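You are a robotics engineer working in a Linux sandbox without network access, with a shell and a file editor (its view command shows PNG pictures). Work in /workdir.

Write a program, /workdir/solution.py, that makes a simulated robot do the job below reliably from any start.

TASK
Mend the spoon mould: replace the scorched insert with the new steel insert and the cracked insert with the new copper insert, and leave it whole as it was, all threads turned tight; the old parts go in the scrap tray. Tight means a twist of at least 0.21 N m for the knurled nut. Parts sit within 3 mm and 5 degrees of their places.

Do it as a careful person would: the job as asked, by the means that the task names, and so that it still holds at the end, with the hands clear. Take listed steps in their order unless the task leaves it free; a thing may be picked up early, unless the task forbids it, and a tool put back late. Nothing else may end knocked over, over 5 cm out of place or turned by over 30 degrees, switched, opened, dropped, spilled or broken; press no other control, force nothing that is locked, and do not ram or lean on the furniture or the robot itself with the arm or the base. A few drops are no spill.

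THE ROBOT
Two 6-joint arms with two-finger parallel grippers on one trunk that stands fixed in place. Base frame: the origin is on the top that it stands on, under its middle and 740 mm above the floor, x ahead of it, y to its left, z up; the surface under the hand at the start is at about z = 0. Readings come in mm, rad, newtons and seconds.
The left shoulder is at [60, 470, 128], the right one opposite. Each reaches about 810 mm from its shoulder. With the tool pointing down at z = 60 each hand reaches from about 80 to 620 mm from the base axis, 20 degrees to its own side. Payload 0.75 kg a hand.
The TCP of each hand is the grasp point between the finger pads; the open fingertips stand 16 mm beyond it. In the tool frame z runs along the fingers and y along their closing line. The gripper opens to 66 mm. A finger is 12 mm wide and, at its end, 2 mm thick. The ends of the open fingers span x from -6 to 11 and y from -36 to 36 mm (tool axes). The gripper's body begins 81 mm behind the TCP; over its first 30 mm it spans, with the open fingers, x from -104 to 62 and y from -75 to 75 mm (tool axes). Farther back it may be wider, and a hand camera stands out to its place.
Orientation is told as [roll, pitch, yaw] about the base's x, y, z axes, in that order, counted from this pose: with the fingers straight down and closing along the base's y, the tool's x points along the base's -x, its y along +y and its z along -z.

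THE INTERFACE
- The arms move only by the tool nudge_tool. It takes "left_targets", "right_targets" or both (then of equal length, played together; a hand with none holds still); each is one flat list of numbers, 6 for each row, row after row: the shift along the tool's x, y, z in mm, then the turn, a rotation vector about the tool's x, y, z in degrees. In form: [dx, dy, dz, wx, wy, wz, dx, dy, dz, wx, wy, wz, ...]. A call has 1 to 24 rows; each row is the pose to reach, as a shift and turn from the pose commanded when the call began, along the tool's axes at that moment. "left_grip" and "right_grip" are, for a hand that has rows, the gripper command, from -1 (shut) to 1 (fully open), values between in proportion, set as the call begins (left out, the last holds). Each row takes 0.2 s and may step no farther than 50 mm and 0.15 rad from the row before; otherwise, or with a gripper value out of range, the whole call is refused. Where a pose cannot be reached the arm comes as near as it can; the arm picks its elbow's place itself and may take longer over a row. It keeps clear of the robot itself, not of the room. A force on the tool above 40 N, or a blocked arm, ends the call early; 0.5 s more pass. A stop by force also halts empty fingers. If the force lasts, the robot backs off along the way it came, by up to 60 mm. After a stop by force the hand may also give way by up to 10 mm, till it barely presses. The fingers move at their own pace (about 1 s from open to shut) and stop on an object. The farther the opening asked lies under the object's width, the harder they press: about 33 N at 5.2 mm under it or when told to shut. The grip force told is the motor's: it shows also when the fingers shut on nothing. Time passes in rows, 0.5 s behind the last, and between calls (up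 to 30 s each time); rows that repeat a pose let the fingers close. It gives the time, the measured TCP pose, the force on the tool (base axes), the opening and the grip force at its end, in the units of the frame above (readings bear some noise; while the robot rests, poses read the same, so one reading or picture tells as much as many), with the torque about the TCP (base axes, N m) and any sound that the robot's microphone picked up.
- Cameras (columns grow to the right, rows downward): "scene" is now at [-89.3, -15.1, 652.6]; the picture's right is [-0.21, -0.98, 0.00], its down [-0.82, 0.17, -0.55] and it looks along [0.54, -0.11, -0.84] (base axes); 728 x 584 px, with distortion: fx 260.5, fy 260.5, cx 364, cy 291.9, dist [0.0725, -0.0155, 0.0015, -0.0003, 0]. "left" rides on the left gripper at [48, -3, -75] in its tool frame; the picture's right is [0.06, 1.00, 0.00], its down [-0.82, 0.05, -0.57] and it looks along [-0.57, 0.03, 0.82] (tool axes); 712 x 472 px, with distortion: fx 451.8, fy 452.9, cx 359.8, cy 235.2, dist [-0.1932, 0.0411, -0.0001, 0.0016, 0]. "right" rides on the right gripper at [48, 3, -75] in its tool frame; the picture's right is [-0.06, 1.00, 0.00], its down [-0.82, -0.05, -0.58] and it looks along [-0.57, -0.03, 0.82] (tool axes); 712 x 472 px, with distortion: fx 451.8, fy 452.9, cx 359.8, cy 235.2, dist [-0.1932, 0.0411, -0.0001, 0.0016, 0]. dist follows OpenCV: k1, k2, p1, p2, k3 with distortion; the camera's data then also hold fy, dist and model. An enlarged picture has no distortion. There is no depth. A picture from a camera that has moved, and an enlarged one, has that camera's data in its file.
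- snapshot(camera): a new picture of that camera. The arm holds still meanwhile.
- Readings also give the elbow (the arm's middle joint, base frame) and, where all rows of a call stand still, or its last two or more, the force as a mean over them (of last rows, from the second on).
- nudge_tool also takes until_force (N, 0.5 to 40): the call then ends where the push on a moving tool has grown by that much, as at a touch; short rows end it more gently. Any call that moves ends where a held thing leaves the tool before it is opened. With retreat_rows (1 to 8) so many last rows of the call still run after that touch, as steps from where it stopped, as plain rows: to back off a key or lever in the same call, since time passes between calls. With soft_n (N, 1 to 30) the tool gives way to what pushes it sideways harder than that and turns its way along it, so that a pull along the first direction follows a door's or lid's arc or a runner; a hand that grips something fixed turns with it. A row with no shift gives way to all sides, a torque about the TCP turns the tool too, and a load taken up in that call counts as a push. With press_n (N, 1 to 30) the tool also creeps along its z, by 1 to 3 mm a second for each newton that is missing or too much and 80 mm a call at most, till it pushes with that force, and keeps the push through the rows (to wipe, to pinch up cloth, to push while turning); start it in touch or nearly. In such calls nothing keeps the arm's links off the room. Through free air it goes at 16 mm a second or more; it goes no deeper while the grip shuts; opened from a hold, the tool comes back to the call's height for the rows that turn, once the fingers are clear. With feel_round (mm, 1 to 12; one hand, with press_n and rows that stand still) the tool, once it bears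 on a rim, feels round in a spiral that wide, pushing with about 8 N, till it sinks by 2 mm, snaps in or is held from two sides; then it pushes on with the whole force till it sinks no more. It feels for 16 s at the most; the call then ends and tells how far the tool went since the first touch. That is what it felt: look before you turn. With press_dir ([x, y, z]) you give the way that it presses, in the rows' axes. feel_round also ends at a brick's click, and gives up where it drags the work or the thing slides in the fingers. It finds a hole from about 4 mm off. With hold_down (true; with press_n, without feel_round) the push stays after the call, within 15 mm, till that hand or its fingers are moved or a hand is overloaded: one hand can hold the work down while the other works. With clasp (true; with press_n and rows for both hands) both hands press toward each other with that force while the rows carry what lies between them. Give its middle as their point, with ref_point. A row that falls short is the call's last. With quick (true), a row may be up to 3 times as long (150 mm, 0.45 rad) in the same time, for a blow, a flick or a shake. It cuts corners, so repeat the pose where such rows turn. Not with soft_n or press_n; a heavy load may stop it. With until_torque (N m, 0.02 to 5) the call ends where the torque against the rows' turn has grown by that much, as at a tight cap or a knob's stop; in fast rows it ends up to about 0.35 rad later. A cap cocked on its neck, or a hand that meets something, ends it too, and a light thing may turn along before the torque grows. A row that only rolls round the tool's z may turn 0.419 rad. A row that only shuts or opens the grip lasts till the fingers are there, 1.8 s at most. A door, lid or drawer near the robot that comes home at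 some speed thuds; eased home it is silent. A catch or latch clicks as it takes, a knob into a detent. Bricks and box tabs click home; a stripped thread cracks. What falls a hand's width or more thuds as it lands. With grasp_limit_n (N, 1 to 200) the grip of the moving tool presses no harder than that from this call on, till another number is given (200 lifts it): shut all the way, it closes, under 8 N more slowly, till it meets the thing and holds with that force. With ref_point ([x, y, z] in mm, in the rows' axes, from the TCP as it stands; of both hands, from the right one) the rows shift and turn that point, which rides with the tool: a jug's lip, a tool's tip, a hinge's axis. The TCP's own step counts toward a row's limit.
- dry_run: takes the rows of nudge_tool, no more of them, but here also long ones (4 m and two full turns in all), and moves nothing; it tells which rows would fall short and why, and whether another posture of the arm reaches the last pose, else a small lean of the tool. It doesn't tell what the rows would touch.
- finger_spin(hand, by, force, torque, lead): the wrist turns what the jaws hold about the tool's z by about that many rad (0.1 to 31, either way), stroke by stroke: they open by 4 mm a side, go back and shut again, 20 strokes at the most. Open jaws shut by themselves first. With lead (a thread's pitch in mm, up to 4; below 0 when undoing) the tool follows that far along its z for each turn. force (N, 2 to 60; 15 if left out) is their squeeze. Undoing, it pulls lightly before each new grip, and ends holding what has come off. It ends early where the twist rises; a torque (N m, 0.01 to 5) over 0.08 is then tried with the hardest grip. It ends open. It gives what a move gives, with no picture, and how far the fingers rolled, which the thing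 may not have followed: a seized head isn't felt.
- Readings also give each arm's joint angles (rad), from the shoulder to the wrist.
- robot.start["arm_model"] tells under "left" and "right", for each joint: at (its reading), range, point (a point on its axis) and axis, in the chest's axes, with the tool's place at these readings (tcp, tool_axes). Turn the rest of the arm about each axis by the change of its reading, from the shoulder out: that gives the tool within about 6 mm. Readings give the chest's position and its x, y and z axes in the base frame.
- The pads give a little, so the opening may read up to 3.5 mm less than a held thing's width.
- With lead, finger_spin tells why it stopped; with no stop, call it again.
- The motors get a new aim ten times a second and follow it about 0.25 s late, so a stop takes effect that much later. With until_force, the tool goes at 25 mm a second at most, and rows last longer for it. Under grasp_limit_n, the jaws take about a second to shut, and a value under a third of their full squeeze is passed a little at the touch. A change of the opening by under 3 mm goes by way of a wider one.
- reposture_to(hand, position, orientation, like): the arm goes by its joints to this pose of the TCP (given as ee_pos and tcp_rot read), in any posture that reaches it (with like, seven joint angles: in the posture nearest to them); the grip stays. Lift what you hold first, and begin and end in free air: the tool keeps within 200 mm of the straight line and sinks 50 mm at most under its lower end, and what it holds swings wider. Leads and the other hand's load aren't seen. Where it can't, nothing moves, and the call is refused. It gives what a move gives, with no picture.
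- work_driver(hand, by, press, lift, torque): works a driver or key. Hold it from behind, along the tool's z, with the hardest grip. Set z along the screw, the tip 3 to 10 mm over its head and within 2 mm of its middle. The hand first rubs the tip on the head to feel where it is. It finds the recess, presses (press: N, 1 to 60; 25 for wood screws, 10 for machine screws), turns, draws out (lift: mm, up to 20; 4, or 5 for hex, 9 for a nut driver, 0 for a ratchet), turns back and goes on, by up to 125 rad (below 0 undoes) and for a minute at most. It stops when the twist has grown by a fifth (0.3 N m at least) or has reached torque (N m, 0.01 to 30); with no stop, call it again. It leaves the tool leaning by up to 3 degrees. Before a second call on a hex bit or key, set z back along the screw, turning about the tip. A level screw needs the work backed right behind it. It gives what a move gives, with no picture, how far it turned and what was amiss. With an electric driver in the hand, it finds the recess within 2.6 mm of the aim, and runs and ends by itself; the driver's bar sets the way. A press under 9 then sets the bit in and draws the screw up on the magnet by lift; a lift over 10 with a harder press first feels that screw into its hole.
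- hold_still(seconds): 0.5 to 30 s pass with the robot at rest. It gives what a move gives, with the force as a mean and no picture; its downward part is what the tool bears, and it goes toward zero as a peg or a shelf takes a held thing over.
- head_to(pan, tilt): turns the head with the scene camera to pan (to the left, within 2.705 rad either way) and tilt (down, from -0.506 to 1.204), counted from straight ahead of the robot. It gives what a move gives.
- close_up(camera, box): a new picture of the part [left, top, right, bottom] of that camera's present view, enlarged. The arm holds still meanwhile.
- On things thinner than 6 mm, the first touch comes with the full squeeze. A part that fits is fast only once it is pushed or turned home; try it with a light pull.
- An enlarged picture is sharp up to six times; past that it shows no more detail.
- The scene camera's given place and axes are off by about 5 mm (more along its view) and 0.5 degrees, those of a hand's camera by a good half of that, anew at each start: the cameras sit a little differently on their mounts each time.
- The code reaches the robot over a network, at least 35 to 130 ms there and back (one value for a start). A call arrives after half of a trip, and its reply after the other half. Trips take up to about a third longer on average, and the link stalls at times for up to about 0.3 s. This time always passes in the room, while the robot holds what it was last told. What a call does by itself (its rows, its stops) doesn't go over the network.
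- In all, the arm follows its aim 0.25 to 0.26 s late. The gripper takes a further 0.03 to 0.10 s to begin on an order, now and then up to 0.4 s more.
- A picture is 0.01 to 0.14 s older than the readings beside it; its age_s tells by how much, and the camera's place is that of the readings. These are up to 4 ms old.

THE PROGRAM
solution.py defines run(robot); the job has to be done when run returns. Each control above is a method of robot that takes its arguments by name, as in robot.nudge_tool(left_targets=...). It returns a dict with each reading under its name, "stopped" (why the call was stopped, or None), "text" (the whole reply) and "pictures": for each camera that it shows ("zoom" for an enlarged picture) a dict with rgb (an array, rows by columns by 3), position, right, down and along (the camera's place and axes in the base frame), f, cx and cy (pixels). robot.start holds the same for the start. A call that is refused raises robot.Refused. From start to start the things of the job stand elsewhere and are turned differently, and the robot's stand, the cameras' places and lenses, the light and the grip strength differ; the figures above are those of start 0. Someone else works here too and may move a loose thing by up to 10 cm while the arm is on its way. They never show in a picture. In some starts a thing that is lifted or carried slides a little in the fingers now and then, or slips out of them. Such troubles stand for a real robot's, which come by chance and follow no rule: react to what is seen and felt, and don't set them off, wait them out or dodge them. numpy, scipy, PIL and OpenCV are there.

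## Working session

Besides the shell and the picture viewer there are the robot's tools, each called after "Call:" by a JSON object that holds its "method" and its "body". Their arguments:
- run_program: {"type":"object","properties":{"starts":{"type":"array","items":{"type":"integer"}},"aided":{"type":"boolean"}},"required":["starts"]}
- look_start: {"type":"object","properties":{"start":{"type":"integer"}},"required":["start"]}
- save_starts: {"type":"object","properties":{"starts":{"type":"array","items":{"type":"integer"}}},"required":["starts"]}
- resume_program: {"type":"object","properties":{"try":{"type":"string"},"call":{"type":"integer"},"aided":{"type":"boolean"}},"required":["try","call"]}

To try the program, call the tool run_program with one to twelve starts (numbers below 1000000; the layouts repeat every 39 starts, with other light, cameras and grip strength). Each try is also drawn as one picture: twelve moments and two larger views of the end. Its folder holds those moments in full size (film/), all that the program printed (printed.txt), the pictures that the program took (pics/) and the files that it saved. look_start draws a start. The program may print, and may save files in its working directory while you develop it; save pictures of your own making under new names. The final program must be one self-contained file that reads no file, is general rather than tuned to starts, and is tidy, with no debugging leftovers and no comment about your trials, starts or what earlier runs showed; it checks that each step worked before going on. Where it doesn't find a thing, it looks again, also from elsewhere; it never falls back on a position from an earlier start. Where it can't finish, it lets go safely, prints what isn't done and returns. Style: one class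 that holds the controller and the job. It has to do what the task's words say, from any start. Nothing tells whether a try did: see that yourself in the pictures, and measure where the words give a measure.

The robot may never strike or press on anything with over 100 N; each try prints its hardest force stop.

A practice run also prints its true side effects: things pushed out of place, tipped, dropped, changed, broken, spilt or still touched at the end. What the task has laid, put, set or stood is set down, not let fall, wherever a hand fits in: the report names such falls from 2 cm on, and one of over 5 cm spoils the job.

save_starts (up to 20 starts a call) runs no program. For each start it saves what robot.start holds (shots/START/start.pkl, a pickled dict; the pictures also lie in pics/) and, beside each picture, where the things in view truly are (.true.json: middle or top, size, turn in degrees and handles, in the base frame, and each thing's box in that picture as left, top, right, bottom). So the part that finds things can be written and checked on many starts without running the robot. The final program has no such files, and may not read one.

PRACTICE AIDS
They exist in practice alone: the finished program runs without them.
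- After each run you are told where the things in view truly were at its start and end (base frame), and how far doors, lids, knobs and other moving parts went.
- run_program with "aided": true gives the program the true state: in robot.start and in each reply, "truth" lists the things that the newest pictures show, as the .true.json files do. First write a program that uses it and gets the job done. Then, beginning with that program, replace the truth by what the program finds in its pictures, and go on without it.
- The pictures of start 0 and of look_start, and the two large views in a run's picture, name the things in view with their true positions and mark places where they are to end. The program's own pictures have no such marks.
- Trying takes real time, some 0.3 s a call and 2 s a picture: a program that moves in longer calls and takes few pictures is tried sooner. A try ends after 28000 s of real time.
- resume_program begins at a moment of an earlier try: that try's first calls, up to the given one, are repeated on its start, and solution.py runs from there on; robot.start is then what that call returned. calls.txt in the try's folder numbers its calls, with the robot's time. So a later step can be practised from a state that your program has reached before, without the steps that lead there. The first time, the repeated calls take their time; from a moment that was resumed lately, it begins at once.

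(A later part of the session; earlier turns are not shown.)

Call:
{"method": "run_program", "body": {"starts": [117,118,119,120,121,122,123,124,125,126,129,134], "aided": true}}

```text
start 117: the program ran to its end; ended at 4579 s after 1689 calls; force stops 0; side effects: none; picture: runs/032_start117/film.png
truly, at the start (base frame, mm): mould bolster middle [307.0, -136.0, 45.0], turned -80.0 degrees; steel insert middle [464.0, 136.0, 11.0], turned 76.0 degrees; copper insert middle [172.0, 106.0, 15.0], turned -114.0 degrees; retainer frame middle [307.0, -136.0, 43.0], turned -80.0 degrees; sprue plate middle [307.0, -136.0, 63.0], turned -80.0 degrees; knurled nut middle [290.0, -36.0, 75.0], turned -80.0 degrees; knurled nut middle [324.0, -237.0, 75.0], turned -80.0 degrees; mould scrap top [301.0, -399.0, 10.0], turned -89.0 degrees; red spoon case middle [367.0, 350.0, 10.0], turned 178.0 degrees; yellow spoon case middle [488.0, 310.0, 10.0], turned -174.0 degrees; green spoon case middle [627.0, 410.0, 10.0], turned 172.0 degrees; scrap tray middle [301.0, -399.0, 21.0], turned -89.0 degrees; service board middle [298.0, -164.0, 3.0], turned -89.0 degrees; mould leaflet middle [509.0, -171.0, 133.0], turned -90.0 degrees
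truly, at the end (base frame, mm): mould bolster middle [307.0, -136.0, 45.0], turned -80.0 degrees; steel insert middle [300.0, -93.0, 39.0], turned -80.0 degrees; copper insert middle [314.0, -179.0, 39.0], turned -80.0 degrees; retainer frame middle [199.0, -181.0, 14.0], turned -94.0 degrees; sprue plate middle [140.0, -161.0, 13.0], turned -92.0 degrees; knurled nut middle [165.0, 22.0, 9.0], turned -55.0 degrees; knurled nut middle [250.0, -270.0, 15.0], turned -114.0 degrees; scorched insert middle [269.0, -399.0, 21.0], turned -89.0 degrees; cracked insert middle [333.0, -399.0, 21.0], turned -89.0 degrees; mould scrap top [302.0, -399.0, 10.0], turned -89.0 degrees; scrap tray middle [302.0, -399.0, 21.0], turned -89.0 degrees; red spoon case middle [367.0, 350.0, 10.0], turned 178.0 degrees; yellow spoon case middle [488.0, 310.0, 10.0], turned -174.0 degrees; blue t-shirt middle [331.0, -701.0, 22.0], its own corners (two of the hem, then the upper outer ends) [[490.0, -810.0, 40.0], [221.0, -801.0, 34.0], [174.0, -678.0, 20.0], [469.0, -655.0, 36.0]], the middle of its top edge [296.0, -576.0, 44.0], 23% lying open; laundry basket middle [335.0, -700.0, 25.0], turned -90.0 degrees; service board middle [298.0, -164.0, 3.0], turned -89.0 degrees
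While fitting the steel insert: dropped on purpose.
While fitting the steel insert: dropped on purpose.
While fitting the retainer frame: dropped on purpose.
While fitting the retainer frame: the retainer frame can't be set upright.
While fitting the retainer frame: the retainer frame can't be set upright.
While fitting the retainer frame: the retainer frame can't be set upright.
While fitting the retainer frame: the retainer frame can't be set upright.
While fitting the retainer frame: the retainer frame can't be set upright.
While fitting the retainer frame: the retainer frame can't be set upright.
While fitting the retainer frame: the retainer frame is not where it was.
While fitting the retainer frame: the retainer frame is not where it was.
While fitting the retainer frame: the retainer frame is not where it was.
Not done: fitting the retainer frame, fitting the sprue plate, fitting the left nut, fitting the right nut, running the left nut down, running the right nut down, turning the right nut snug, tightening the left nut, tightening the right nut, the last check
calls 1689 clock 4579.0 real 7702

start 118: the program ran to its end; ended at 1235 s after 760 calls; force stops 0; side effects: mould worn0 is still touched; picture: runs/032_start118/film.png
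truly, at the start (base frame, mm): mould bolster middle [294.0, -140.0, 45.0], turned -99.0 degrees; steel insert middle [214.0, 147.0, 17.0], turned 175.0 degrees; copper insert middle [255.0, 50.0, 17.0], turned -130.0 degrees; retainer frame middle [294.0, -140.0, 43.0], turned -99.0 degrees; sprue plate middle [294.0, -140.0, 63.0], turned -99.0 degrees; knurled nut middle [311.0, -40.0, 75.0], turned -99.0 degrees; knurled nut middle [278.0, -241.0, 75.0], turned -99.0 degrees; mould scrap top [289.0, -359.0, 10.0], turned -93.0 degrees; scrap tray middle [289.0, -359.0, 21.0], turned -93.0 degrees; red spoon case middle [367.0, 350.0, 10.0], turned 178.0 degrees; yellow spoon case middle [488.0, 310.0, 10.0], turned -174.0 degrees; mould leaflet middle [544.0, -265.0, 133.0], turned -86.0 degrees; service board middle [301.0, -124.0, 3.0], turned -93.0 degrees; green spoon case middle [627.0, 410.0, 10.0], turned 172.0 degrees; blue t-shirt middle [331.0, -700.0, 22.0], its own corners (two of the hem, then the upper outer ends) [[491.0, -810.0, 40.0], [221.0, -801.0, 34.0], [174.0, -678.0, 20.0], [469.0, -654.0, 36.0]], the middle of its top edge [297.0, -576.0, 44.0], 23% lying open; laundry basket middle [335.0, -700.0, 25.0], turned -90.0 degrees
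truly, at the end (base frame, mm): mould bolster middle [294.0, -141.0, 46.0], turned -99.0 degrees; steel insert middle [213.0, 147.0, 17.0], turned 175.0 degrees; copper insert middle [255.0, 50.0, 17.0], turned -130.0 degrees; retainer frame middle [62.0, -210.0, 8.0], turned -75.0 degrees; sprue plate middle [154.0, -122.0, 13.0], turned -91.0 degrees; knurled nut middle [1.0, -270.0, 9.0], turned -156.0 degrees; knurled nut middle [162.0, -291.0, 9.0], turned 19.0 degrees; scorched insert middle [335.0, -483.0, 157.0], turned 1.0 degrees; cracked insert middle [287.0, -183.0, 39.0], turned -99.0 degrees; mould scrap top [289.0, -359.0, 10.0], turned -93.0 degrees; scrap tray middle [289.0, -359.0, 21.0], turned -93.0 degrees; red spoon case middle [367.0, 350.0, 10.0], turned 178.0 degrees; blue t-shirt middle [331.0, -700.0, 22.0], its own corners (two of the hem, then the upper outer ends) [[491.0, -810.0, 40.0], [221.0, -801.0, 34.0], [174.0, -678.0, 20.0], [469.0, -654.0, 36.0]], the middle of its top edge [297.0, -576.0, 44.0], 23% lying open; laundry basket middle [335.0, -700.0, 25.0], turned -90.0 degrees; mould leaflet middle [544.0, -265.0, 133.0], turned -86.0 degrees; yellow spoon case middle [488.0, 310.0, 10.0], turned -174.0 degrees
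While scrapping the scorched insert: dropped on purpose.
While scrapping the scorched insert: dropped on purpose.
While scrapping the scorched insert: the scorched insert has slipped out.
While scrapping the scorched insert: the scorched insert is not where it was.
While scrapping the scorched insert: the right arm was stopped in row 9 (right hand): the held thing left the tool; the commanded pose is now the measured one.
While scrapping the scorched insert: dropped on purpose.
While scrapping the scorched insert: the right arm did not get where it was sent.
While scrapping the scorched insert: the right arm did not get where it was sent.
While scrapping the scorched insert: the right arm did not get where it was sent.
While scrapping the scorched insert: the right arm did not get where it was sent.
While letting go: the right arm did not get where it was sent.
While letting go: the right arm did not get where it was sent.
While letting go: the right arm did not get where it was sent.
While letting go: the right arm did not get where it was sent.
While letting go: the right arm did not get where it was sent.
While letting go: the right arm did not get where it was sent.
While letting go: the right arm did not get where it was sent.
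While letting go: the right arm did not get where it was sent.
While letting go: the right arm did not get where it was sent.
While letting go: the right arm did not get where it was sent.
Not done: scrapping the scorched insert, fitting the steel insert, scrapping the cracked insert, fitting the copper insert, fitting the retainer frame, fitting the sprue plate, fitting the left nut, fitting the right nut, running the left nut down, running the right nut down, turning the right nut snug, tightening the left nut, tightening the right nut, the last check
calls 760 clock 1235.0 real 2471

start 119: the program ran to its end; ended at 1603 s after 1156 calls; force stops 0; side effects: none; picture: runs/032_start119/film.png
truly, at the start (base frame, mm): mould bolster middle [284.0, -46.0, 45.0], turned -89.0 degrees; steel insert middle [132.0, 20.0, 11.0], turned -67.0 degrees; copper insert middle [317.0, 275.0, 15.0], turned -147.0 degrees; retainer frame middle [284.0, -46.0, 43.0], turned -89.0 degrees; sprue plate middle [284.0, -46.0, 63.0], turned -89.0 degrees; knurled nut middle [283.0, 56.0, 75.0], turned -89.0 degrees; knurled nut middle [286.0, -148.0, 75.0], turned -89.0 degrees; mould scrap top [299.0, -301.0, 10.0], turned -86.0 degrees; blue t-shirt middle [331.0, -651.0, 22.0], its own corners (two of the hem, then the upper outer ends) [[490.0, -760.0, 40.0], [221.0, -751.0, 34.0], [174.0, -628.0, 20.0], [469.0, -605.0, 36.0]], the middle of its top edge [296.0, -526.0, 44.0], 23% lying open; service board middle [281.0, -66.0, 3.0], turned -86.0 degrees; laundry basket middle [335.0, -650.0, 25.0], turned -90.0 degrees; scrap tray middle [299.0, -301.0, 21.0], turned -86.0 degrees; mould leaflet middle [556.0, -152.0, 133.0], turned -86.0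 degrees; yellow spoon case middle [488.0, 360.0, 10.0], turned -174.0 degrees; red spoon case middle [367.0, 400.0, 10.0], turned 178.0 degrees
truly, at the end (base frame, mm): mould bolster middle [284.0, -46.0, 45.0], turned -89.0 degrees; retainer frame middle [285.0, -46.0, 43.0], turned -89.0 degrees; sprue plate middle [284.0, -46.0, 63.0], turned -89.0 degrees; knurled nut middle [283.0, 56.0, 75.0], turned -140.0 degrees; knurled nut middle [286.0, -148.0, 75.0], turned -158.0 degrees; scorched insert middle [267.0, -304.0, 21.0], turned -85.0 degrees; cracked insert middle [331.0, -298.0, 21.0], turned -86.0 degrees; mould scrap top [299.0, -300.0, 10.0], turned -86.0 degrees; red spoon case middle [367.0, 400.0, 10.0], turned 178.0 degrees; scrap tray middle [299.0, -300.0, 21.0], turned -86.0 degrees; blue t-shirt middle [331.0, -651.0, 22.0], its own corners (two of the hem, then the upper outer ends) [[490.0, -760.0, 40.0], [221.0, -751.0, 34.0], [174.0, -628.0, 20.0], [469.0, -605.0, 36.0]], the middle of its top edge [296.0, -526.0, 44.0], 23% lying open; yellow spoon case middle [488.0, 360.0, 10.0], turned -174.0 degrees; laundry basket middle [335.0, -650.0, 25.0], turned -90.0 degrees; green spoon case middle [627.0, 460.0, 10.0], turned 172.0 degrees; mould leaflet middle [556.0, -152.0, 133.0], turned -86.0 degrees; service board middle [281.0, -66.0, 3.0], turned -86.0 degrees
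While taking off the sprue plate: dropped on purpose.
While fitting the copper insert: dropped on purpose.
While fitting the copper insert: dropped on purpose.
While fitting the copper insert: dropped on purpose.
The mould is mended.
calls 1156 clock 1601.0 real 2916

start 120: the program ran to its end; ended at 1364 s after 970 calls; force stops 0; side effects: none; picture: runs/032_start120/film.png
truly, at the start (base frame, mm): mould bolster middle [317.0, -106.0, 45.0], turned -81.0 degrees; steel insert middle [194.0, -172.0, 16.0], turned 176.0 degrees; copper insert middle [300.0, 142.0, 17.0], turned 50.0 degrees; retainer frame middle [317.0, -106.0, 43.0], turned -81.0 degrees; sprue plate middle [317.0, -106.0, 63.0], turned -81.0 degrees; knurled nut middle [302.0, -5.0, 75.0], turned -81.0 degrees; knurled nut middle [332.0, -207.0, 75.0], turned -81.0 degrees; mould scrap top [323.0, -349.0, 10.0], turned 16.0 degrees; mould leaflet middle [544.0, -249.0, 133.0], turned -90.0 degrees; scrap tray middle [323.0, -349.0, 21.0], turned 16.0 degrees; service board middle [306.0, -158.0, 3.0], turned -91.0 degrees; red spoon case middle [367.0, 350.0, 10.0], turned 178.0 degrees; yellow spoon case middle [488.0, 310.0, 10.0], turned -174.0 degrees
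truly, at the end (base frame, mm): mould bolster middle [317.0, -105.0, 45.0], turned -82.0 degrees; retainer frame middle [318.0, -106.0, 43.0], turned -82.0 degrees; sprue plate middle [318.0, -105.0, 63.0], turned -82.0 degrees; knurled nut middle [302.0, -5.0, 75.0], turned 2.0 degrees; knurled nut middle [332.0, -206.0, 75.0], turned 52.0 degrees; scorched insert middle [316.0, -319.0, 21.0], turned -164.0 degrees; cracked insert middle [332.0, -381.0, 21.0], turned -164.0 degrees; mould scrap top [324.0, -349.0, 10.0], turned 16.0 degrees; scrap tray middle [324.0, -349.0, 21.0], turned 16.0 degrees; red spoon case middle [367.0, 350.0, 10.0], turned 178.0 degrees; yellow spoon case middle [488.0, 310.0, 10.0], turned -174.0 degrees; blue t-shirt middle [331.0, -701.0, 22.0], its own corners (two of the hem, then the upper outer ends) [[490.0, -810.0, 40.0], [221.0, -801.0, 34.0], [174.0, -678.0, 20.0], [469.0, -655.0, 36.0]], the middle of its top edge [296.0, -576.0, 44.0], 23% lying open; mould leaflet middle [544.0, -249.0, 133.0], turned -90.0 degrees; laundry basket middle [335.0, -700.0, 25.0], turned -90.0 degrees; service board middle [306.0, -157.0, 3.0], turned -91.0 degrees; green spoon case middle [627.0, 410.0, 10.0], turned 172.0 degrees
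While scrapping the scorched insert: dropped on purpose.
While scrapping the scorched insert: dropped on purpose.
While fitting the steel insert: dropped on purpose.
While fitting the sprue plate: dropped on purpose.
The mould is mended.
calls 970 clock 1361.9 real 2677

start 121: the program ran to its end; ended at 1773 s after 1082 calls; force stops 0; side effects: none; picture: runs/032_start121/film.png
truly, at the start (base frame, mm): mould bolster middle [308.0, -42.0, 45.0], turned -97.0 degrees; steel insert middle [346.0, 193.0, 17.0], turned -174.0 degrees; copper insert middle [148.0, -83.0, 15.0], turned -23.0 degrees; retainer frame middle [308.0, -42.0, 43.0], turned -97.0 degrees; sprue plate middle [308.0, -42.0, 63.0], turned -97.0 degrees; knurled nut middle [320.0, 59.0, 75.0], turned -97.0 degrees; knurled nut middle [295.0, -144.0, 75.0], turned -97.0 degrees; mould scrap top [249.0, -326.0, 10.0], turned -97.0 degrees; red spoon case middle [367.0, 400.0, 10.0], turned 178.0 degrees; yellow spoon case middle [488.0, 360.0, 10.0], turned -174.0 degrees; blue t-shirt middle [331.0, -651.0, 22.0], its own corners (two of the hem, then the upper outer ends) [[490.0, -760.0, 40.0], [221.0, -751.0, 34.0], [174.0, -628.0, 20.0], [469.0, -605.0, 36.0]], the middle of its top edge [296.0, -526.0, 44.0], 23% lying open; laundry basket middle [335.0, -650.0, 25.0], turned -90.0 degrees; scrap tray middle [249.0, -326.0, 21.0], turned -97.0 degrees; green spoon case middle [627.0, 460.0, 10.0], turned 172.0 degrees; mould leaflet middle [546.0, -217.0, 133.0], turned -94.0 degrees; service board middle [278.0, -92.0, 3.0], turned -97.0 degrees
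truly, at the end (base frame, mm): mould bolster middle [311.0, -43.0, 45.0], turned -97.0 degrees; steel insert middle [316.0, 0.0, 39.0], turned -97.0 degrees; copper insert middle [305.0, -85.0, 39.0], turned -97.0 degrees; retainer frame middle [303.0, -227.0, 41.0], turned -139.0 degrees; sprue plate middle [19.0, -237.0, 13.0], turned -91.0 degrees; knurled nut middle [269.0, 153.0, 15.0], turned 46.0 degrees; knurled nut middle [210.0, -188.0, 15.0], turned -180.0 degrees; scorched insert middle [220.0, -320.0, 21.0], turned -98.0 degrees; cracked insert middle [283.0, -328.0, 21.0], turned -97.0 degrees; mould scrap top [252.0, -325.0, 10.0], turned -97.0 degrees; red spoon case middle [367.0, 400.0, 10.0], turned 178.0 degrees; scrap tray middle [252.0, -325.0, 21.0], turned -97.0 degrees; blue t-shirt middle [331.0, -651.0, 22.0], its own corners (two of the hem, then the upper outer ends) [[490.0, -760.0, 40.0], [221.0, -751.0, 34.0], [174.0, -628.0, 20.0], [469.0, -605.0, 36.0]], the middle of its top edge [296.0, -526.0, 44.0], 23% lying open; laundry basket middle [335.0, -650.0, 25.0], turned -90.0 degrees; yellow spoon case middle [488.0, 360.0, 10.0], turned -174.0 degrees; mould leaflet middle [546.0, -217.0, 133.0], turned -94.0 degrees
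While making room: dropped on purpose.
While fitting the copper insert: the copper insert can't be set upright.
While fitting the retainer frame: dropped on purpose.
While fitting the retainer frame: the fingers did not close on the retainer frame.
While fitting the retainer frame: the fingers did not close on the retainer frame.
While fitting the retainer frame: the fingers did not close on the retainer frame.
While fitting the retainer frame: the fingers did not close on the retainer frame.
While fitting the retainer frame: the fingers did not close on the retainer frame.
While fitting the retainer frame: the fingers did not close on the retainer frame.
While fitting the retainer frame: the fingers did not close on the retainer frame.
While fitting the retainer frame: the mould is not where it was.
While fitting the retainer frame: dropped on purpose.
Not done: fitting the retainer frame, fitting the sprue plate, fitting the left nut, fitting the right nut, running the left nut down, running the right nut down, turning the right nut snug, tightening the left nut, tightening the right nut, the last check
calls 1082 clock 1773.2 real 3437

start 122: the program ran to its end; ended at 3092 s after 1866 calls; force stops 0; side effects: none; picture: runs/032_start122/film.png
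truly, at the start (base frame, mm): mould bolster middle [300.0, -137.0, 45.0], turned -85.0 degrees; steel insert middle [266.0, 207.0, 16.0], turned -116.0 degrees; copper insert middle [387.0, 72.0, 17.0], turned -168.0 degrees; retainer frame middle [300.0, -137.0, 43.0], turned -85.0 degrees; sprue plate middle [300.0, -137.0, 63.0], turned -85.0 degrees; knurled nut middle [292.0, -35.0, 75.0], turned -85.0 degrees; knurled nut middle [308.0, -238.0, 75.0], turned -85.0 degrees; mould scrap top [294.0, -356.0, 10.0], turned -89.0 degrees; scrap tray middle [294.0, -356.0, 21.0], turned -89.0 degrees; red spoon case middle [367.0, 350.0, 10.0], turned 178.0 degrees; yellow spoon case middle [488.0, 310.0, 10.0], turned -174.0 degrees; green spoon case middle [627.0, 410.0, 10.0], turned 172.0 degrees; blue t-shirt middle [331.0, -701.0, 22.0], its own corners (two of the hem, then the upper outer ends) [[490.0, -810.0, 40.0], [221.0, -801.0, 34.0], [174.0, -678.0, 20.0], [469.0, -655.0, 36.0]], the middle of its top edge [296.0, -576.0, 44.0], 23% lying open; laundry basket middle [335.0, -700.0, 25.0], turned -90.0 degrees; service board middle [290.0, -121.0, 3.0], turned -89.0 degrees
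truly, at the end (base frame, mm): mould bolster middle [302.0, -137.0, 45.0], turned -85.0 degrees; steel insert middle [299.0, -94.0, 39.0], turned -85.0 degrees; copper insert middle [306.0, -180.0, 39.0], turned -85.0 degrees; retainer frame middle [302.0, -137.0, 43.0], turned -85.0 degrees; sprue plate middle [303.0, -137.0, 63.0], turned -85.0 degrees; knurled nut middle [294.0, -36.0, 75.0], turned 170.0 degrees; knurled nut middle [311.0, -239.0, 75.0], turned -44.0 degrees; scorched insert middle [259.0, -354.0, 21.0], turned -91.0 degrees; cracked insert middle [322.0, -358.0, 21.0], turned -90.0 degrees; mould scrap top [291.0, -356.0, 10.0], turned -91.0 degrees; scrap tray middle [291.0, -356.0, 21.0], turned -91.0 degrees; red spoon case middle [367.0, 350.0, 10.0], turned 178.0 degrees; yellow spoon case middle [488.0, 310.0, 10.0], turned -174.0 degrees; blue t-shirt middle [331.0, -701.0, 22.0], its own corners (two of the hem, then the upper outer ends) [[490.0, -810.0, 40.0], [221.0, -801.0, 34.0], [174.0, -678.0, 20.0], [469.0, -655.0, 36.0]], the middle of its top edge [296.0, -576.0, 44.0], 23% lying open; laundry basket middle [335.0, -700.0, 25.0], turned -90.0 degrees; green spoon case middle [627.0, 410.0, 10.0], turned 172.0 degrees
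While taking off the left nut: dropped on purpose.
While scrapping the scorched insert: dropped on purpose.
While scrapping the scorched insert: the right hand has met something.
While scrapping the scorched insert: the scorched insert can't be set upright.
While scrapping the scorched insert: the scorched insert can't be set upright.
While scrapping the scorched insert: the scorched insert can't be set upright.
While scrapping the scorched insert: the scorched insert can't be set upright.
While scrapping the scorched insert: the scorched insert can't be set upright.
While scrapping the scorched insert: dropped on purpose.
While scrapping the scorched insert: dropped on purpose.
The mould is mended.
calls 1866 clock 3090.6 real 5294

start 123: the program ran to its end; ended at 1277 s after 935 calls; force stops 0; side effects: none; picture: runs/032_start123/film.png
truly, at the start (base frame, mm): mould bolster middle [267.0, -149.0, 45.0], turned -90.0 degrees; steel insert middle [295.0, 53.0, 17.0], turned 159.0 degrees; copper insert middle [344.0, 148.0, 17.0], turned 114.0 degrees; retainer frame middle [267.0, -149.0, 43.0], turned -90.0 degrees; sprue plate middle [267.0, -149.0, 63.0], turned -90.0 degrees; knurled nut middle [267.0, -47.0, 75.0], turned -90.0 degrees; knurled nut middle [268.0, -251.0, 75.0], turned -90.0 degrees; mould scrap top [306.0, -376.0, 10.0], turned -89.0 degrees; scrap tray middle [306.0, -376.0, 21.0], turned -89.0 degrees; red spoon case middle [367.0, 350.0, 10.0], turned 178.0 degrees; yellow spoon case middle [488.0, 310.0, 10.0], turned -174.0 degrees; mould leaflet middle [550.0, -245.0, 133.0], turned -82.0 degrees; green spoon case middle [627.0, 410.0, 10.0], turned 172.0 degrees; service board middle [303.0,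 -141.0, 3.0], turned -89.0 degrees; blue t-shirt middle [331.0, -701.0, 22.0], its own corners (two of the hem, then the upper outer ends) [[490.0, -810.0, 40.0], [221.0, -801.0, 34.0], [174.0, -678.0, 20.0], [469.0, -655.0, 36.0]], the middle of its top edge [296.0, -576.0, 44.0], 23% lying open; laundry basket middle [335.0, -700.0, 25.0], turned -90.0 degrees
truly, at the end (base frame, mm): mould bolster middle [268.0, -148.0, 45.0], turned -90.0 degrees; copper insert middle [268.0, -191.0, 39.0], turned -90.0 degrees; retainer frame middle [269.0, -148.0, 43.0], turned -90.0 degrees; sprue plate middle [268.0, -148.0, 63.0], turned -90.0 degrees; knurled nut middle [268.0, -46.0, 75.0], turned 93.0 degrees; knurled nut middle [268.0, -250.0, 75.0], turned 157.0 degrees; scorched insert middle [274.0, -376.0, 21.0], turned -89.0 degrees; cracked insert middle [338.0, -375.0, 21.0], turned -89.0 degrees; mould scrap top [307.0, -376.0, 10.0], turned -89.0 degrees; scrap tray middle [307.0, -376.0, 21.0], turned -89.0 degrees; red spoon case middle [367.0, 350.0, 10.0], turned 178.0 degrees; yellow spoon case middle [488.0, 310.0, 10.0], turned -174.0 degrees; blue t-shirt middle [331.0, -701.0, 22.0], its own corners (two of the hem, then the upper outer ends) [[490.0, -810.0, 40.0], [221.0, -801.0, 34.0], [174.0, -678.0, 20.0], [469.0, -655.0, 36.0]], the middle of its top edge [296.0, -576.0, 44.0], 23% lying open; laundry basket middle [335.0, -700.0, 25.0], turned -90.0 degrees; mould leaflet middle [550.0, -245.0, 133.0], turned -82.0 degrees; service board middle [303.0, -141.0, 3.0], turned -89.0 degrees
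While fitting the copper insert: dropped on purpose.
While fitting the right nut: dropped on purpose.
The mould is mended.
calls 935 clock 1275.6 real 2529

start 124: the program ran to its end; ended at 1311 s after 718 calls; force stops 0; side effects: none; picture: runs/032_start124/film.png
truly, at the start (base frame, mm): mould bolster middle [254.0, -105.0, 45.0], turned -98.0 degrees; steel insert middle [385.0, 19.0, 17.0], turned -18.0 degrees; copper insert middle [368.0, -64.0, 17.0], turned 93.0 degrees; retainer frame middle [254.0, -105.0, 43.0], turned -98.0 degrees; sprue plate middle [254.0, -105.0, 63.0], turned -98.0 degrees; knurled nut middle [268.0, -3.0, 75.0], turned -98.0 degrees; knurled nut middle [241.0, -206.0, 75.0], turned -98.0 degrees; mould scrap top [261.0, -362.0, 10.0], turned -97.0 degrees; red spoon case middle [367.0, 400.0, 10.0], turned 178.0 degrees; yellow spoon case middle [488.0, 360.0, 10.0], turned -174.0 degrees; scrap tray middle [261.0, -362.0, 21.0], turned -97.0 degrees; blue t-shirt middle [331.0, -651.0, 22.0], its own corners (two of the hem, then the upper outer ends) [[490.0, -760.0, 40.0], [221.0, -751.0, 34.0], [174.0, -628.0, 20.0], [469.0, -605.0, 36.0]], the middle of its top edge [296.0, -526.0, 44.0], 23% lying open; laundry basket middle [335.0, -650.0, 25.0], turned -90.0 degrees; green spoon case middle [627.0, 460.0, 10.0], turned 172.0 degrees; service board middle [288.0, -129.0, 3.0], turned -97.0 degrees
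truly, at the end (base frame, mm): mould bolster middle [255.0, -103.0, 45.0], turned -98.0 degrees; steel insert middle [386.0, 20.0, 17.0], turned -18.0 degrees; copper insert middle [369.0, -63.0, 17.0], turned 93.0 degrees; retainer frame middle [181.0, 18.0, 8.0], turned -97.0 degrees; sprue plate middle [108.0, -112.0, 13.0], turned -92.0 degrees; knurled nut middle [113.0, -280.0, 9.0], turned -142.0 degrees; knurled nut middle [324.0, -237.0, 15.0], turned -16.0 degrees; scorched insert middle [261.0, -61.0, 39.0], turned -98.0 degrees; cracked insert middle [249.0, -146.0, 39.0], turned -98.0 degrees; mould scrap top [262.0, -361.0, 10.0], turned -97.0 degrees; scrap tray middle [262.0, -361.0, 21.0], turned -97.0 degrees; red spoon case middle [367.0, 400.0, 10.0], turned 178.0 degrees; blue t-shirt middle [331.0, -651.0, 22.0], its own corners (two of the hem, then the upper outer ends) [[490.0, -760.0, 40.0], [221.0, -751.0, 34.0], [174.0, -628.0, 20.0], [469.0, -605.0, 36.0]], the middle of its top edge [296.0, -526.0, 44.0], 23% lying open; yellow spoon case middle [488.0, 360.0, 10.0], turned -174.0 degrees; laundry basket middle [335.0, -650.0, 25.0], turned -90.0 degrees; service board middle [289.0, -127.0, 3.0], turned -97.0 degrees
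While taking off the left nut: dropped on purpose.
While taking off the retainer frame: dropped on purpose.
While taking off the retainer frame: the retainer frame can't be set upright.
While taking off the retainer frame: the right hand has met something.
While taking off the retainer frame: dropped on purpose.
While taking off the retainer frame: the right hand has met something.
While taking off the retainer frame: the right hand has met something.
While taking off the retainer frame: the right hand has met something.
While taking off the retainer frame: the right hand has met something.
While taking off the retainer frame: the right hand has met something.
While taking off the retainer frame: the right hand has met something.
Not done: taking off the retainer frame, telling the inserts apart, scrapping the scorched insert, fitting the steel insert, scrapping the cracked insert, fitting the copper insert, fitting the retainer frame, fitting the sprue plate, fitting the left nut, fitting the right nut, running the left nut down, running the right nut down, turning the right nut snug, tightening the left nut, tightening the right nut, the last check
calls 718 clock 1311.4 real 2652

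start 125: the program ran to its end; ended at 1990 s after 1256 calls; force stops 0; side effects: none; picture: runs/032_start125/film.png
truly, at the start (base frame, mm): mould bolster middle [309.0, -76.0, 45.0], turned -77.0 degrees; steel insert middle [292.0, 218.0, 15.0], turned 68.0 degrees; copper insert middle [162.0, -60.0, 11.0], turned -4.0 degrees; retainer frame middle [309.0, -76.0, 43.0], turned -77.0 degrees; sprue plate middle [309.0, -76.0, 63.0], turned -77.0 degrees; knurled nut middle [286.0, 24.0, 75.0], turned -77.0 degrees; knurled nut middle [331.0, -175.0, 75.0], turned -77.0 degrees; mould scrap top [324.0, -315.0, 10.0], turned 69.0 degrees; scrap tray middle [324.0, -315.0, 21.0], turned 69.0 degrees; service board middle [307.0, -114.0, 3.0], turned -89.0 degrees; mould leaflet middle [555.0, -129.0, 133.0], turned -89.0 degrees; red spoon case middle [367.0, 350.0, 10.0], turned 178.0 degrees; blue t-shirt middle [331.0, -701.0, 22.0], its own corners (two of the hem, then the upper outer ends) [[490.0, -810.0, 40.0], [221.0, -801.0, 34.0], [174.0, -678.0, 20.0], [469.0, -655.0, 36.0]], the middle of its top edge [296.0, -576.0, 44.0], 23% lying open; laundry basket middle [335.0, -700.0, 25.0], turned -90.0 degrees; yellow spoon case middle [488.0, 310.0, 10.0], turned -174.0 degrees
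truly, at the end (base frame, mm): mould bolster middle [309.0, -75.0, 45.0], turned -77.0 degrees; retainer frame middle [309.0, -74.0, 43.0], turned -77.0 degrees; sprue plate middle [309.0, -75.0, 63.0], turned -77.0 degrees; knurled nut middle [286.0, 24.0, 75.0], turned -15.0 degrees; knurled nut middle [331.0, -175.0, 75.0], turned -159.0 degrees; scorched insert middle [307.0, -308.0, 21.0], turned -112.0 degrees; cracked insert middle [366.0, -333.0, 21.0], turned -113.0 degrees; mould scrap top [337.0, -321.0, 10.0], turned 67.0 degrees; scrap tray middle [337.0, -321.0, 21.0], turned 67.0 degrees; red spoon case middle [367.0, 350.0, 10.0], turned 178.0 degrees; yellow spoon case middle [488.0, 310.0, 10.0], turned -174.0 degrees; blue t-shirt middle [331.0, -701.0, 22.0], its own corners (two of the hem, then the upper outer ends) [[490.0, -810.0, 40.0], [221.0, -801.0, 34.0], [174.0, -678.0, 20.0], [469.0, -655.0, 36.0]], the middle of its top edge [296.0, -576.0, 44.0], 23% lying open; laundry basket middle [335.0, -700.0, 25.0], turned -90.0 degrees; service board middle [307.0, -113.0, 3.0], turned -89.0 degrees; green spoon case middle [627.0, 410.0, 10.0], turned 172.0 degrees; mould leaflet middle [555.0, -129.0, 133.0], turned -89.0 degrees
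While taking off the sprue plate: dropped on purpose.
While taking off the sprue plate: dropped on purpose.
While taking off the sprue plate: the right arm was stopped in row 1 (right hand): the held thing left the tool; the commanded pose is now the measured one.
While fitting the steel insert: the left arm was stopped in row 8 (left hand): the held thing left the tool; the commanded pose is now the measured one.
While fitting the steel insert: dropped on purpose.
The mould is mended.
calls 1256 clock 1988.7 real 3631

start 126: the program ran to its end; ended at 403 s after 278 calls; force stops 0; side effects: none; picture: runs/032_start126/film.png
truly, at the start (base frame, mm): mould bolster middle [292.0, -84.0, 45.0], turned -100.0 degrees; steel insert middle [197.0, 169.0, 15.0], turned -120.0 degrees; copper insert middle [400.0, 169.0, 17.0], turned 154.0 degrees; retainer frame middle [292.0, -84.0, 43.0], turned -100.0 degrees; sprue plate middle [292.0, -84.0, 63.0], turned -100.0 degrees; knurled nut middle [310.0, 17.0, 75.0], turned -100.0 degrees; knurled nut middle [274.0, -184.0, 75.0], turned -100.0 degrees; mould scrap top [293.0, -373.0, 10.0], turned -91.0 degrees; mould leaflet middle [534.0, -176.0, 133.0], turned -86.0 degrees; service board middle [299.0, -138.0, 3.0], turned -91.0 degrees; scrap tray middle [293.0, -373.0, 21.0], turned -91.0 degrees; red spoon case middle [367.0, 350.0, 10.0], turned 178.0 degrees; yellow spoon case middle [488.0, 310.0, 10.0], turned -174.0 degrees
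truly, at the end (base frame, mm): mould bolster middle [292.0, -83.0, 45.0], turned -100.0 degrees; steel insert middle [197.0, 170.0, 15.0], turned -119.0 degrees; copper insert middle [400.0, 169.0, 17.0], turned 154.0 degrees; retainer frame middle [292.0, -83.0, 43.0], turned -100.0 degrees; sprue plate middle [292.0, -83.0, 63.0], turned -100.0 degrees; knurled nut middle [247.0, 98.0, 14.0], turned 28.0 degrees; knurled nut middle [274.0, -184.0, 75.0], turned -100.0 degrees; mould scrap top [293.0, -373.0, 10.0], turned -91.0 degrees; scrap tray middle [293.0, -373.0, 21.0], turned -91.0 degrees; red spoon case middle [367.0, 350.0, 10.0], turned 178.0 degrees; yellow spoon case middle [488.0, 310.0, 10.0], turned -174.0 degrees; blue t-shirt middle [331.0, -701.0, 22.0], its own corners (two of the hem, then the upper outer ends) [[490.0, -810.0, 40.0], [221.0, -801.0, 34.0], [174.0, -678.0, 20.0], [469.0, -655.0, 36.0]], the middle of its top edge [296.0, -576.0, 44.0], 23% lying open; laundry basket middle [335.0, -700.0, 25.0], turned -90.0 degrees; service board middle [299.0, -138.0, 3.0], turned -91.0 degrees; mould leaflet middle [534.0, -176.0, 133.0], turned -86.0 degrees; green spoon case middle [627.0, 410.0, 10.0], turned 172.0 degrees
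While taking off the left nut: dropped on purpose.
While taking off the right nut: the right hand has met something.
While taking off the right nut: the right hand has met something.
While taking off the right nut: the right hand has met something.
While taking off the right nut: the right hand has met something.
While taking off the right nut: the right hand has met something.
While taking off the right nut: the right hand has met something.
While taking off the right nut: the right hand has met something.
While taking off the right nut: the right hand has met something.
While taking off the right nut: the right hand has met something.
While taking off the right nut: the right hand has met something.
Not done: taking off the right nut, taking off the sprue plate, taking off the retainer frame, telling the inserts apart, scrapping the scorched insert, fitting the steel insert, scrapping the cracked insert, fitting the copper insert, fitting the retainer frame, fitting the sprue plate, fitting the left nut, fitting the right nut, running the left nut down, running the right nut down, turning the right nut snug, tightening the left nut, tightening the right nut, the last check
calls 278 clock 402.7 real 819

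start 129: the program ran to its end; ended at 1445 s after 1106 calls; force stops 0; side effects: none; picture: runs/032_start129/film.png
truly, at the start (base frame, mm): mould bolster middle [300.0, -60.0, 45.0], turned -92.0 degrees; steel insert middle [223.0, 126.0, 16.0], turned -175.0 degrees; copper insert middle [349.0, 147.0, 17.0], turned -173.0 degrees; retainer frame middle [300.0, -60.0, 43.0], turned -92.0 degrees; sprue plate middle [300.0, -60.0, 63.0], turned -92.0 degrees; knurled nut middle [304.0, 42.0, 75.0], turned -92.0 degrees; knurled nut middle [296.0, -162.0, 75.0], turned -92.0 degrees; mould scrap top [283.0, -336.0, 10.0], turned -96.0 degrees; scrap tray middle [283.0, -336.0, 21.0], turned -96.0 degrees; service board middle [308.0, -103.0, 3.0], turned -96.0 degrees; mould leaflet middle [553.0, -171.0, 133.0], turned -90.0 degrees; yellow spoon case middle [488.0, 310.0, 10.0], turned -174.0 degrees; red spoon case middle [367.0, 350.0, 10.0], turned 178.0 degrees
truly, at the end (base frame, mm): mould bolster middle [300.0, -58.0, 45.0], turned -92.0 degrees; retainer frame middle [300.0, -58.0, 43.0], turned -92.0 degrees; sprue plate middle [300.0, -58.0, 63.0], turned -92.0 degrees; knurled nut middle [304.0, 44.0, 75.0], turned 49.0 degrees; knurled nut middle [296.0, -160.0, 75.0], turned 176.0 degrees; scorched insert middle [247.0, -333.0, 21.0], turned -96.0 degrees; cracked insert middle [315.0, -340.0, 21.0], turned -95.0 degrees; mould scrap top [283.0, -335.0, 10.0], turned -96.0 degrees; scrap tray middle [283.0, -335.0, 21.0], turned -96.0 degrees; red spoon case middle [367.0, 350.0, 10.0], turned 178.0 degrees; yellow spoon case middle [488.0, 310.0, 10.0], turned -174.0 degrees; blue t-shirt middle [331.0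, -701.0, 22.0], its own corners (two of the hem, then the upper outer ends) [[490.0, -810.0, 40.0], [221.0, -801.0, 34.0], [174.0, -678.0, 20.0], [469.0, -655.0, 36.0]], the middle of its top edge [296.0, -576.0, 44.0], 23% lying open; laundry basket middle [335.0, -700.0, 25.0], turned -90.0 degrees; mould leaflet middle [553.0, -171.0, 133.0], turned -90.0 degrees; green spoon case middle [627.0, 410.0, 10.0], turned 172.0 degrees; service board middle [308.0, -101.0, 3.0], turned -96.0 degrees
While fitting the steel insert: dropped on purpose.
While fitting the steel insert: the steel insert does not sit right.
While fitting the copper insert: dropped on purpose.
The mould is mended.
calls 1106 clock 1442.7 real 2792

start 134: the program ran to its end; ended at 1242 s after 889 calls; force stops 0; side effects: none; picture: runs/032_start134/film.png
truly, at the start (base frame, mm): mould bolster middle [264.0, -51.0, 45.0], turned -75.0 degrees; steel insert middle [279.0, 121.0, 17.0], turned -171.0 degrees; copper insert middle [373.0, 216.0, 16.0], turned 138.0 degrees; retainer frame middle [264.0, -51.0, 43.0], turned -75.0 degrees; sprue plate middle [264.0, -51.0, 63.0], turned -75.0 degrees; knurled nut middle [237.0, 47.0, 75.0], turned -75.0 degrees; knurled nut middle [291.0, -150.0, 75.0], turned -75.0 degrees; mould scrap top [273.0, -302.0, 10.0], turned -89.0 degrees; service board middle [268.0, -67.0, 3.0], turned -89.0 degrees; mould leaflet middle [492.0, -79.0, 133.0], turned -88.0 degrees; blue t-shirt middle [331.0, -651.0, 22.0], its own corners (two of the hem, then the upper outer ends) [[490.0, -760.0, 40.0], [221.0, -751.0, 34.0], [174.0, -628.0, 20.0], [469.0, -605.0, 36.0]], the middle of its top edge [296.0, -526.0, 44.0],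 23% lying open; laundry basket middle [335.0, -650.0, 25.0], turned -90.0 degrees; scrap tray middle [273.0, -302.0, 21.0], turned -89.0 degrees
truly, at the end (base frame, mm): mould bolster middle [264.0, -51.0, 45.0], turned -75.0 degrees; retainer frame middle [264.0, -51.0, 43.0], turned -75.0 degrees; sprue plate middle [263.0, -51.0, 63.0], turned -75.0 degrees; knurled nut middle [237.0, 47.0, 75.0], turned 32.0 degrees; knurled nut middle [290.0, -150.0, 75.0], turned -154.0 degrees; scorched insert middle [240.0, -303.0, 21.0], turned -89.0 degrees; cracked insert middle [305.0, -303.0, 21.0], turned -89.0 degrees; mould scrap top [273.0, -302.0, 10.0], turned -89.0 degrees; red spoon case middle [367.0, 400.0, 10.0], turned 178.0 degrees; scrap tray middle [273.0, -302.0, 21.0], turned -89.0 degrees; yellow spoon case middle [488.0, 360.0, 10.0], turned -174.0 degrees; blue t-shirt middle [331.0, -651.0, 22.0], its own corners (two of the hem, then the upper outer ends) [[490.0, -760.0, 40.0], [221.0, -751.0, 34.0], [174.0, -628.0, 20.0], [469.0, -605.0, 36.0]], the middle of its top edge [296.0, -526.0, 44.0], 23% lying open; laundry basket middle [335.0, -650.0, 25.0], turned -90.0 degrees; green spoon case middle [627.0, 460.0, 10.0], turned 172.0 degrees; mould leaflet middle [493.0, -80.0, 133.0], turned -89.0 degrees; service board middle [268.0, -67.0, 3.0], turned -89.0 degrees
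While taking off the retainer frame: the right arm was stopped in row 13 (right hand): the held thing left the tool; the commanded pose is now the measured one.
The mould is mended.
calls 889 clock 1240.4 real 2310
```

```bash
cd /workdir; grep -n "=====" runs/032_start126/log.txt; sed -n '/===== 3/,$p' runs/032_start126/log.txt | cut -c1-220 | grep -v recognise | head -60
```

```text
1:   0     0 p0 ===== 0 finding the things real 0
43:  26    38 p18 ===== 1 making room real 138
44:  26    38 p18 ===== 2 taking off the left nut real 140
104: 123   198 p33 ===== 3 taking off the right nut real 466
249: 274   395 p107 ===== 21 letting go real 811
 123   198 p33 ===== 3 taking off the right nut real 466
 123   198 p33  TAKE right nut right proper tilt 0 [  0.   0.  19.] [ 180.    0.    0.]
 124   203 p33  travel left [ 300.  440.  220.] miss [ 0.5 -0.3 -0.1]
 125   208 p33  travel right [ 273.3 -208.   146. ] miss [ 0.2 -0.1  0.9]
 126   208 p34  sight right ['0.85'] fix [-0.8 -0.2 -1. ] [-0.1 -0.4 -0.1]
 126   208 p34  observe right nut 0.90 [102.   -0.1  61.2] [ 0.1  0.   0. ] TRUE [101.6  -0.4  61. ] yaw 0 tilt 0
 128   210 p35  sight right ['0.84'] fix [ 0.  -0.7  0. ] [-0.   0.  -0.1]
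 128   210 p35  observe right nut 0.88 [ 102.     0.    61.2] [ 0.2  0.   0. ] TRUE [101.6  -0.4  61. ] yaw 0 tilt 0
 129   212 p35  settle 1 [ 1.   1.4 -3.7] -> [-0.1 -0.7  1. ] [ 0.4 -0.2 -0. ] sag [ -0.8 -12.7  -6.4   0.7   0.6  -0.6]
 130   213 p35 PRINT While taking off the right nut: the right hand has met something.
 130   213 p35 RECOVER ['While taking off the right nut: the right hand has met something.']
 134   221 p35  travel right [ 300. -440.  220.] miss [ 1.   0.2 -0.8]
 136   221 p37  find_mould ['0.79'] [ 0.  0.  0.] [ 0.   0.  -0.1]
 140   221 p41  TAKE right nut right proper tilt 0 [  0.   0.  19.] [ 180.    0.    0.]
 141   228 p41  travel right [ 273.2 -208.   146.2] miss [ 0.1  0.3  0. ]
 142   228 p42  sight right ['0.86'] fix [ 0.1  0.7  0.5] [ 0.   0.1  0.1]
 142   228 p42  observe right nut 0.91 [102.   -0.1  61.3] [ 0.   0.1  0. ] TRUE [101.6  -0.4  61. ] yaw 0 tilt 0
 144   230 p43  sight right ['0.84'] fix [-0.  -1.1 -0.6] [ 0.  -0.  -0.2]
 144   230 p43  observe right nut 0.87 [ 101.9    0.    61.1] [ 0.2  0.1  0. ] TRUE [101.6  -0.4  61. ] yaw 0 tilt 0
 145   232 p43  settle 1 [-0.2  1.2 -4.9] -> [ 0.2  0.2  0.2] [ 0.5 -0.5  0. ] sag [ -0.2 -12.1  -6.5  -0.   -2.    2.2]
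 146   233 p43 PRINT While taking off the right nut: the right hand has met something.
 146   233 p43 RECOVER ['While taking off the right nut: the right hand has met something.']
 150   241 p43  travel right [ 300. -440.  220.] miss [-0.2 -0.3 -0.3]
 152   241 p45  find_mould ['0.80'] [ 0.  0.  0.] [ 0.   0.  -0.1]
 156   241 p49  TAKE right nut right proper tilt 0 [  0.   0.  19.] [ 180.    0.    0.]
 157   247 p49  travel right [ 273.1 -208.   146.1] miss [-1.2 -0.2 -0.9]
 158   247 p50  sight right ['0.84'] fix [-0.   0.8  0.1] [ 0.  -0.   0.1]
 158   247 p50  observe right nut 0.90 [102.   -0.   61.1] [ 0.   0.1  0. ] TRUE [102.6  -0.2  61. ] yaw 0 tilt 0
 160   250 p51  sight right ['0.85'] fix [-0.2 -0.9 -0.2] [-0.  0. -0.]
 160   250 p51  observe right nut 0.89 [ 102.     0.1   61.1] [ 0.2  0.1  0. ] TRUE [102.6  -0.2  61. ] yaw 0 tilt 0
 161   252 p51  settle 1 [ 0.5  0.6 -5.7] -> [-0.2 -0.5 -0.5] [ 0.2 -0.3 -0.1] sag [ -0.4 -10.4  -5.8   0.2  -0.4   3.4]
 162   253 p51 PRINT While taking off the right nut: the right hand has met something.
 162   253 p51 RECOVER ['While taking off the right nut: the right hand has met something.']
 166   262 p51  travel right [ 300. -440.  220.] miss [-0.3 -0.3  0.2]
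 168   262 p53  find_mould ['0.80'] [-0. -0.  0.] [ 0.  0. -0.]
 172   262 p57  TAKE right nut right proper tilt 0 [  0.   0.  19.] [ 180.    0.    0.]
 173   269 p57  travel right [ 273.  -208.   146.1] miss [ 0.1  0.9  0.9]
 174   269 p58  sight right ['0.86'] fix [ 0.1  1.   0.6] [-0.  -0.1  0.1]
 174   269 p58  observe right nut 0.89 [102.   -0.   61.1] [ 0.   0.1  0. ] TRUE [102.6  -0.2  61. ] yaw 0 tilt 0
 176   272 p59  sight right ['0.84'] fix [-0.3 -1.  -0.6] [-0.1  0.1 -0.1]
 176   272 p59  observe right nut 0.88 [ 102.     0.1   61.1] [ 0.2  0.1  0. ] TRUE [102.6  -0.2  61. ] yaw 0 tilt 0
 177   273 p59  settle 1 [ 0.6  0.9 -4.3] -> [ 0.6  0.4  0.4] [ 0.3 -0.5  0.1] sag [  0.5 -12.1  -6.3  -1.4  -1.9   0.5]
 178   275 p59 PRINT While taking off the right nut: the right hand has met something.
 178   275 p59 RECOVER ['While taking off the right nut: the right hand has met something.']
 182   282 p59  travel right [ 300. -440.  220.] miss [-0.2 -0.2 -0.4]
 184   282 p61  find_mould ['0.79'] [-0.  0.  0.] [ 0.  0. -0.]
 188   282 p65  TAKE right nut right proper tilt 0 [  0.   0.  19.] [ 180.    0.    0.]
 189   289 p65  travel right [ 273.  -207.9  146.1] miss [ 0.5  0.6  0.1]
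 190   289 p66  sight right ['0.85'] fix [ 0.2  0.9  0.5] [ 0.1 -0.1  0.1]
 190   289 p66  observe right nut 0.92 [ 102.1    0.    61.1] [ 0.   0.1  0. ] TRUE [102.6  -0.2  61. ] yaw 0 tilt 0
 192   292 p67  sight right ['0.84'] fix [-0.1 -1.1 -0.5] [ 0. -0.  0.]
 192   292 p67  observe right nut 0.89 [ 102.1    0.1   61. ] [ 0.2  0.1  0. ] TRUE [102.6  -0.2  61. ] yaw 0 tilt 0
 194   295 p67  settle 2 [ 0.6  0.6 -5. ] -> [-1.4 -0.3  1.9] [ 0.2 -0.3  0. ] sag [ -0.5 -15.2  -7.6  -0.7  -0.4   1.6]
 195   296 p67 PRINT While taking off the right nut: the right hand has met something.
 195   296 p67 RECOVER ['While taking off the right nut: the right hand has met something.']
 199   304 p67  travel right [ 300. -440.  220.] miss [ 0.   0.  -1.6]
 201   304 p69  find_mould ['0.80'] [-0.  -0.1  0. ] [ 0.  0. -0.]
 205   304 p73  TAKE right nut right proper tilt 0 [  0.   0.  19.] [ 180.    0.    0.]
 206   310 p73  travel right [ 272.9 -207.9  146. ] miss [-0.2  0.2 -1. ]
 207   310 p74  sight right ['0.85'] fix [-0.1  1.   0.5] [-0.  0. -0.]
```

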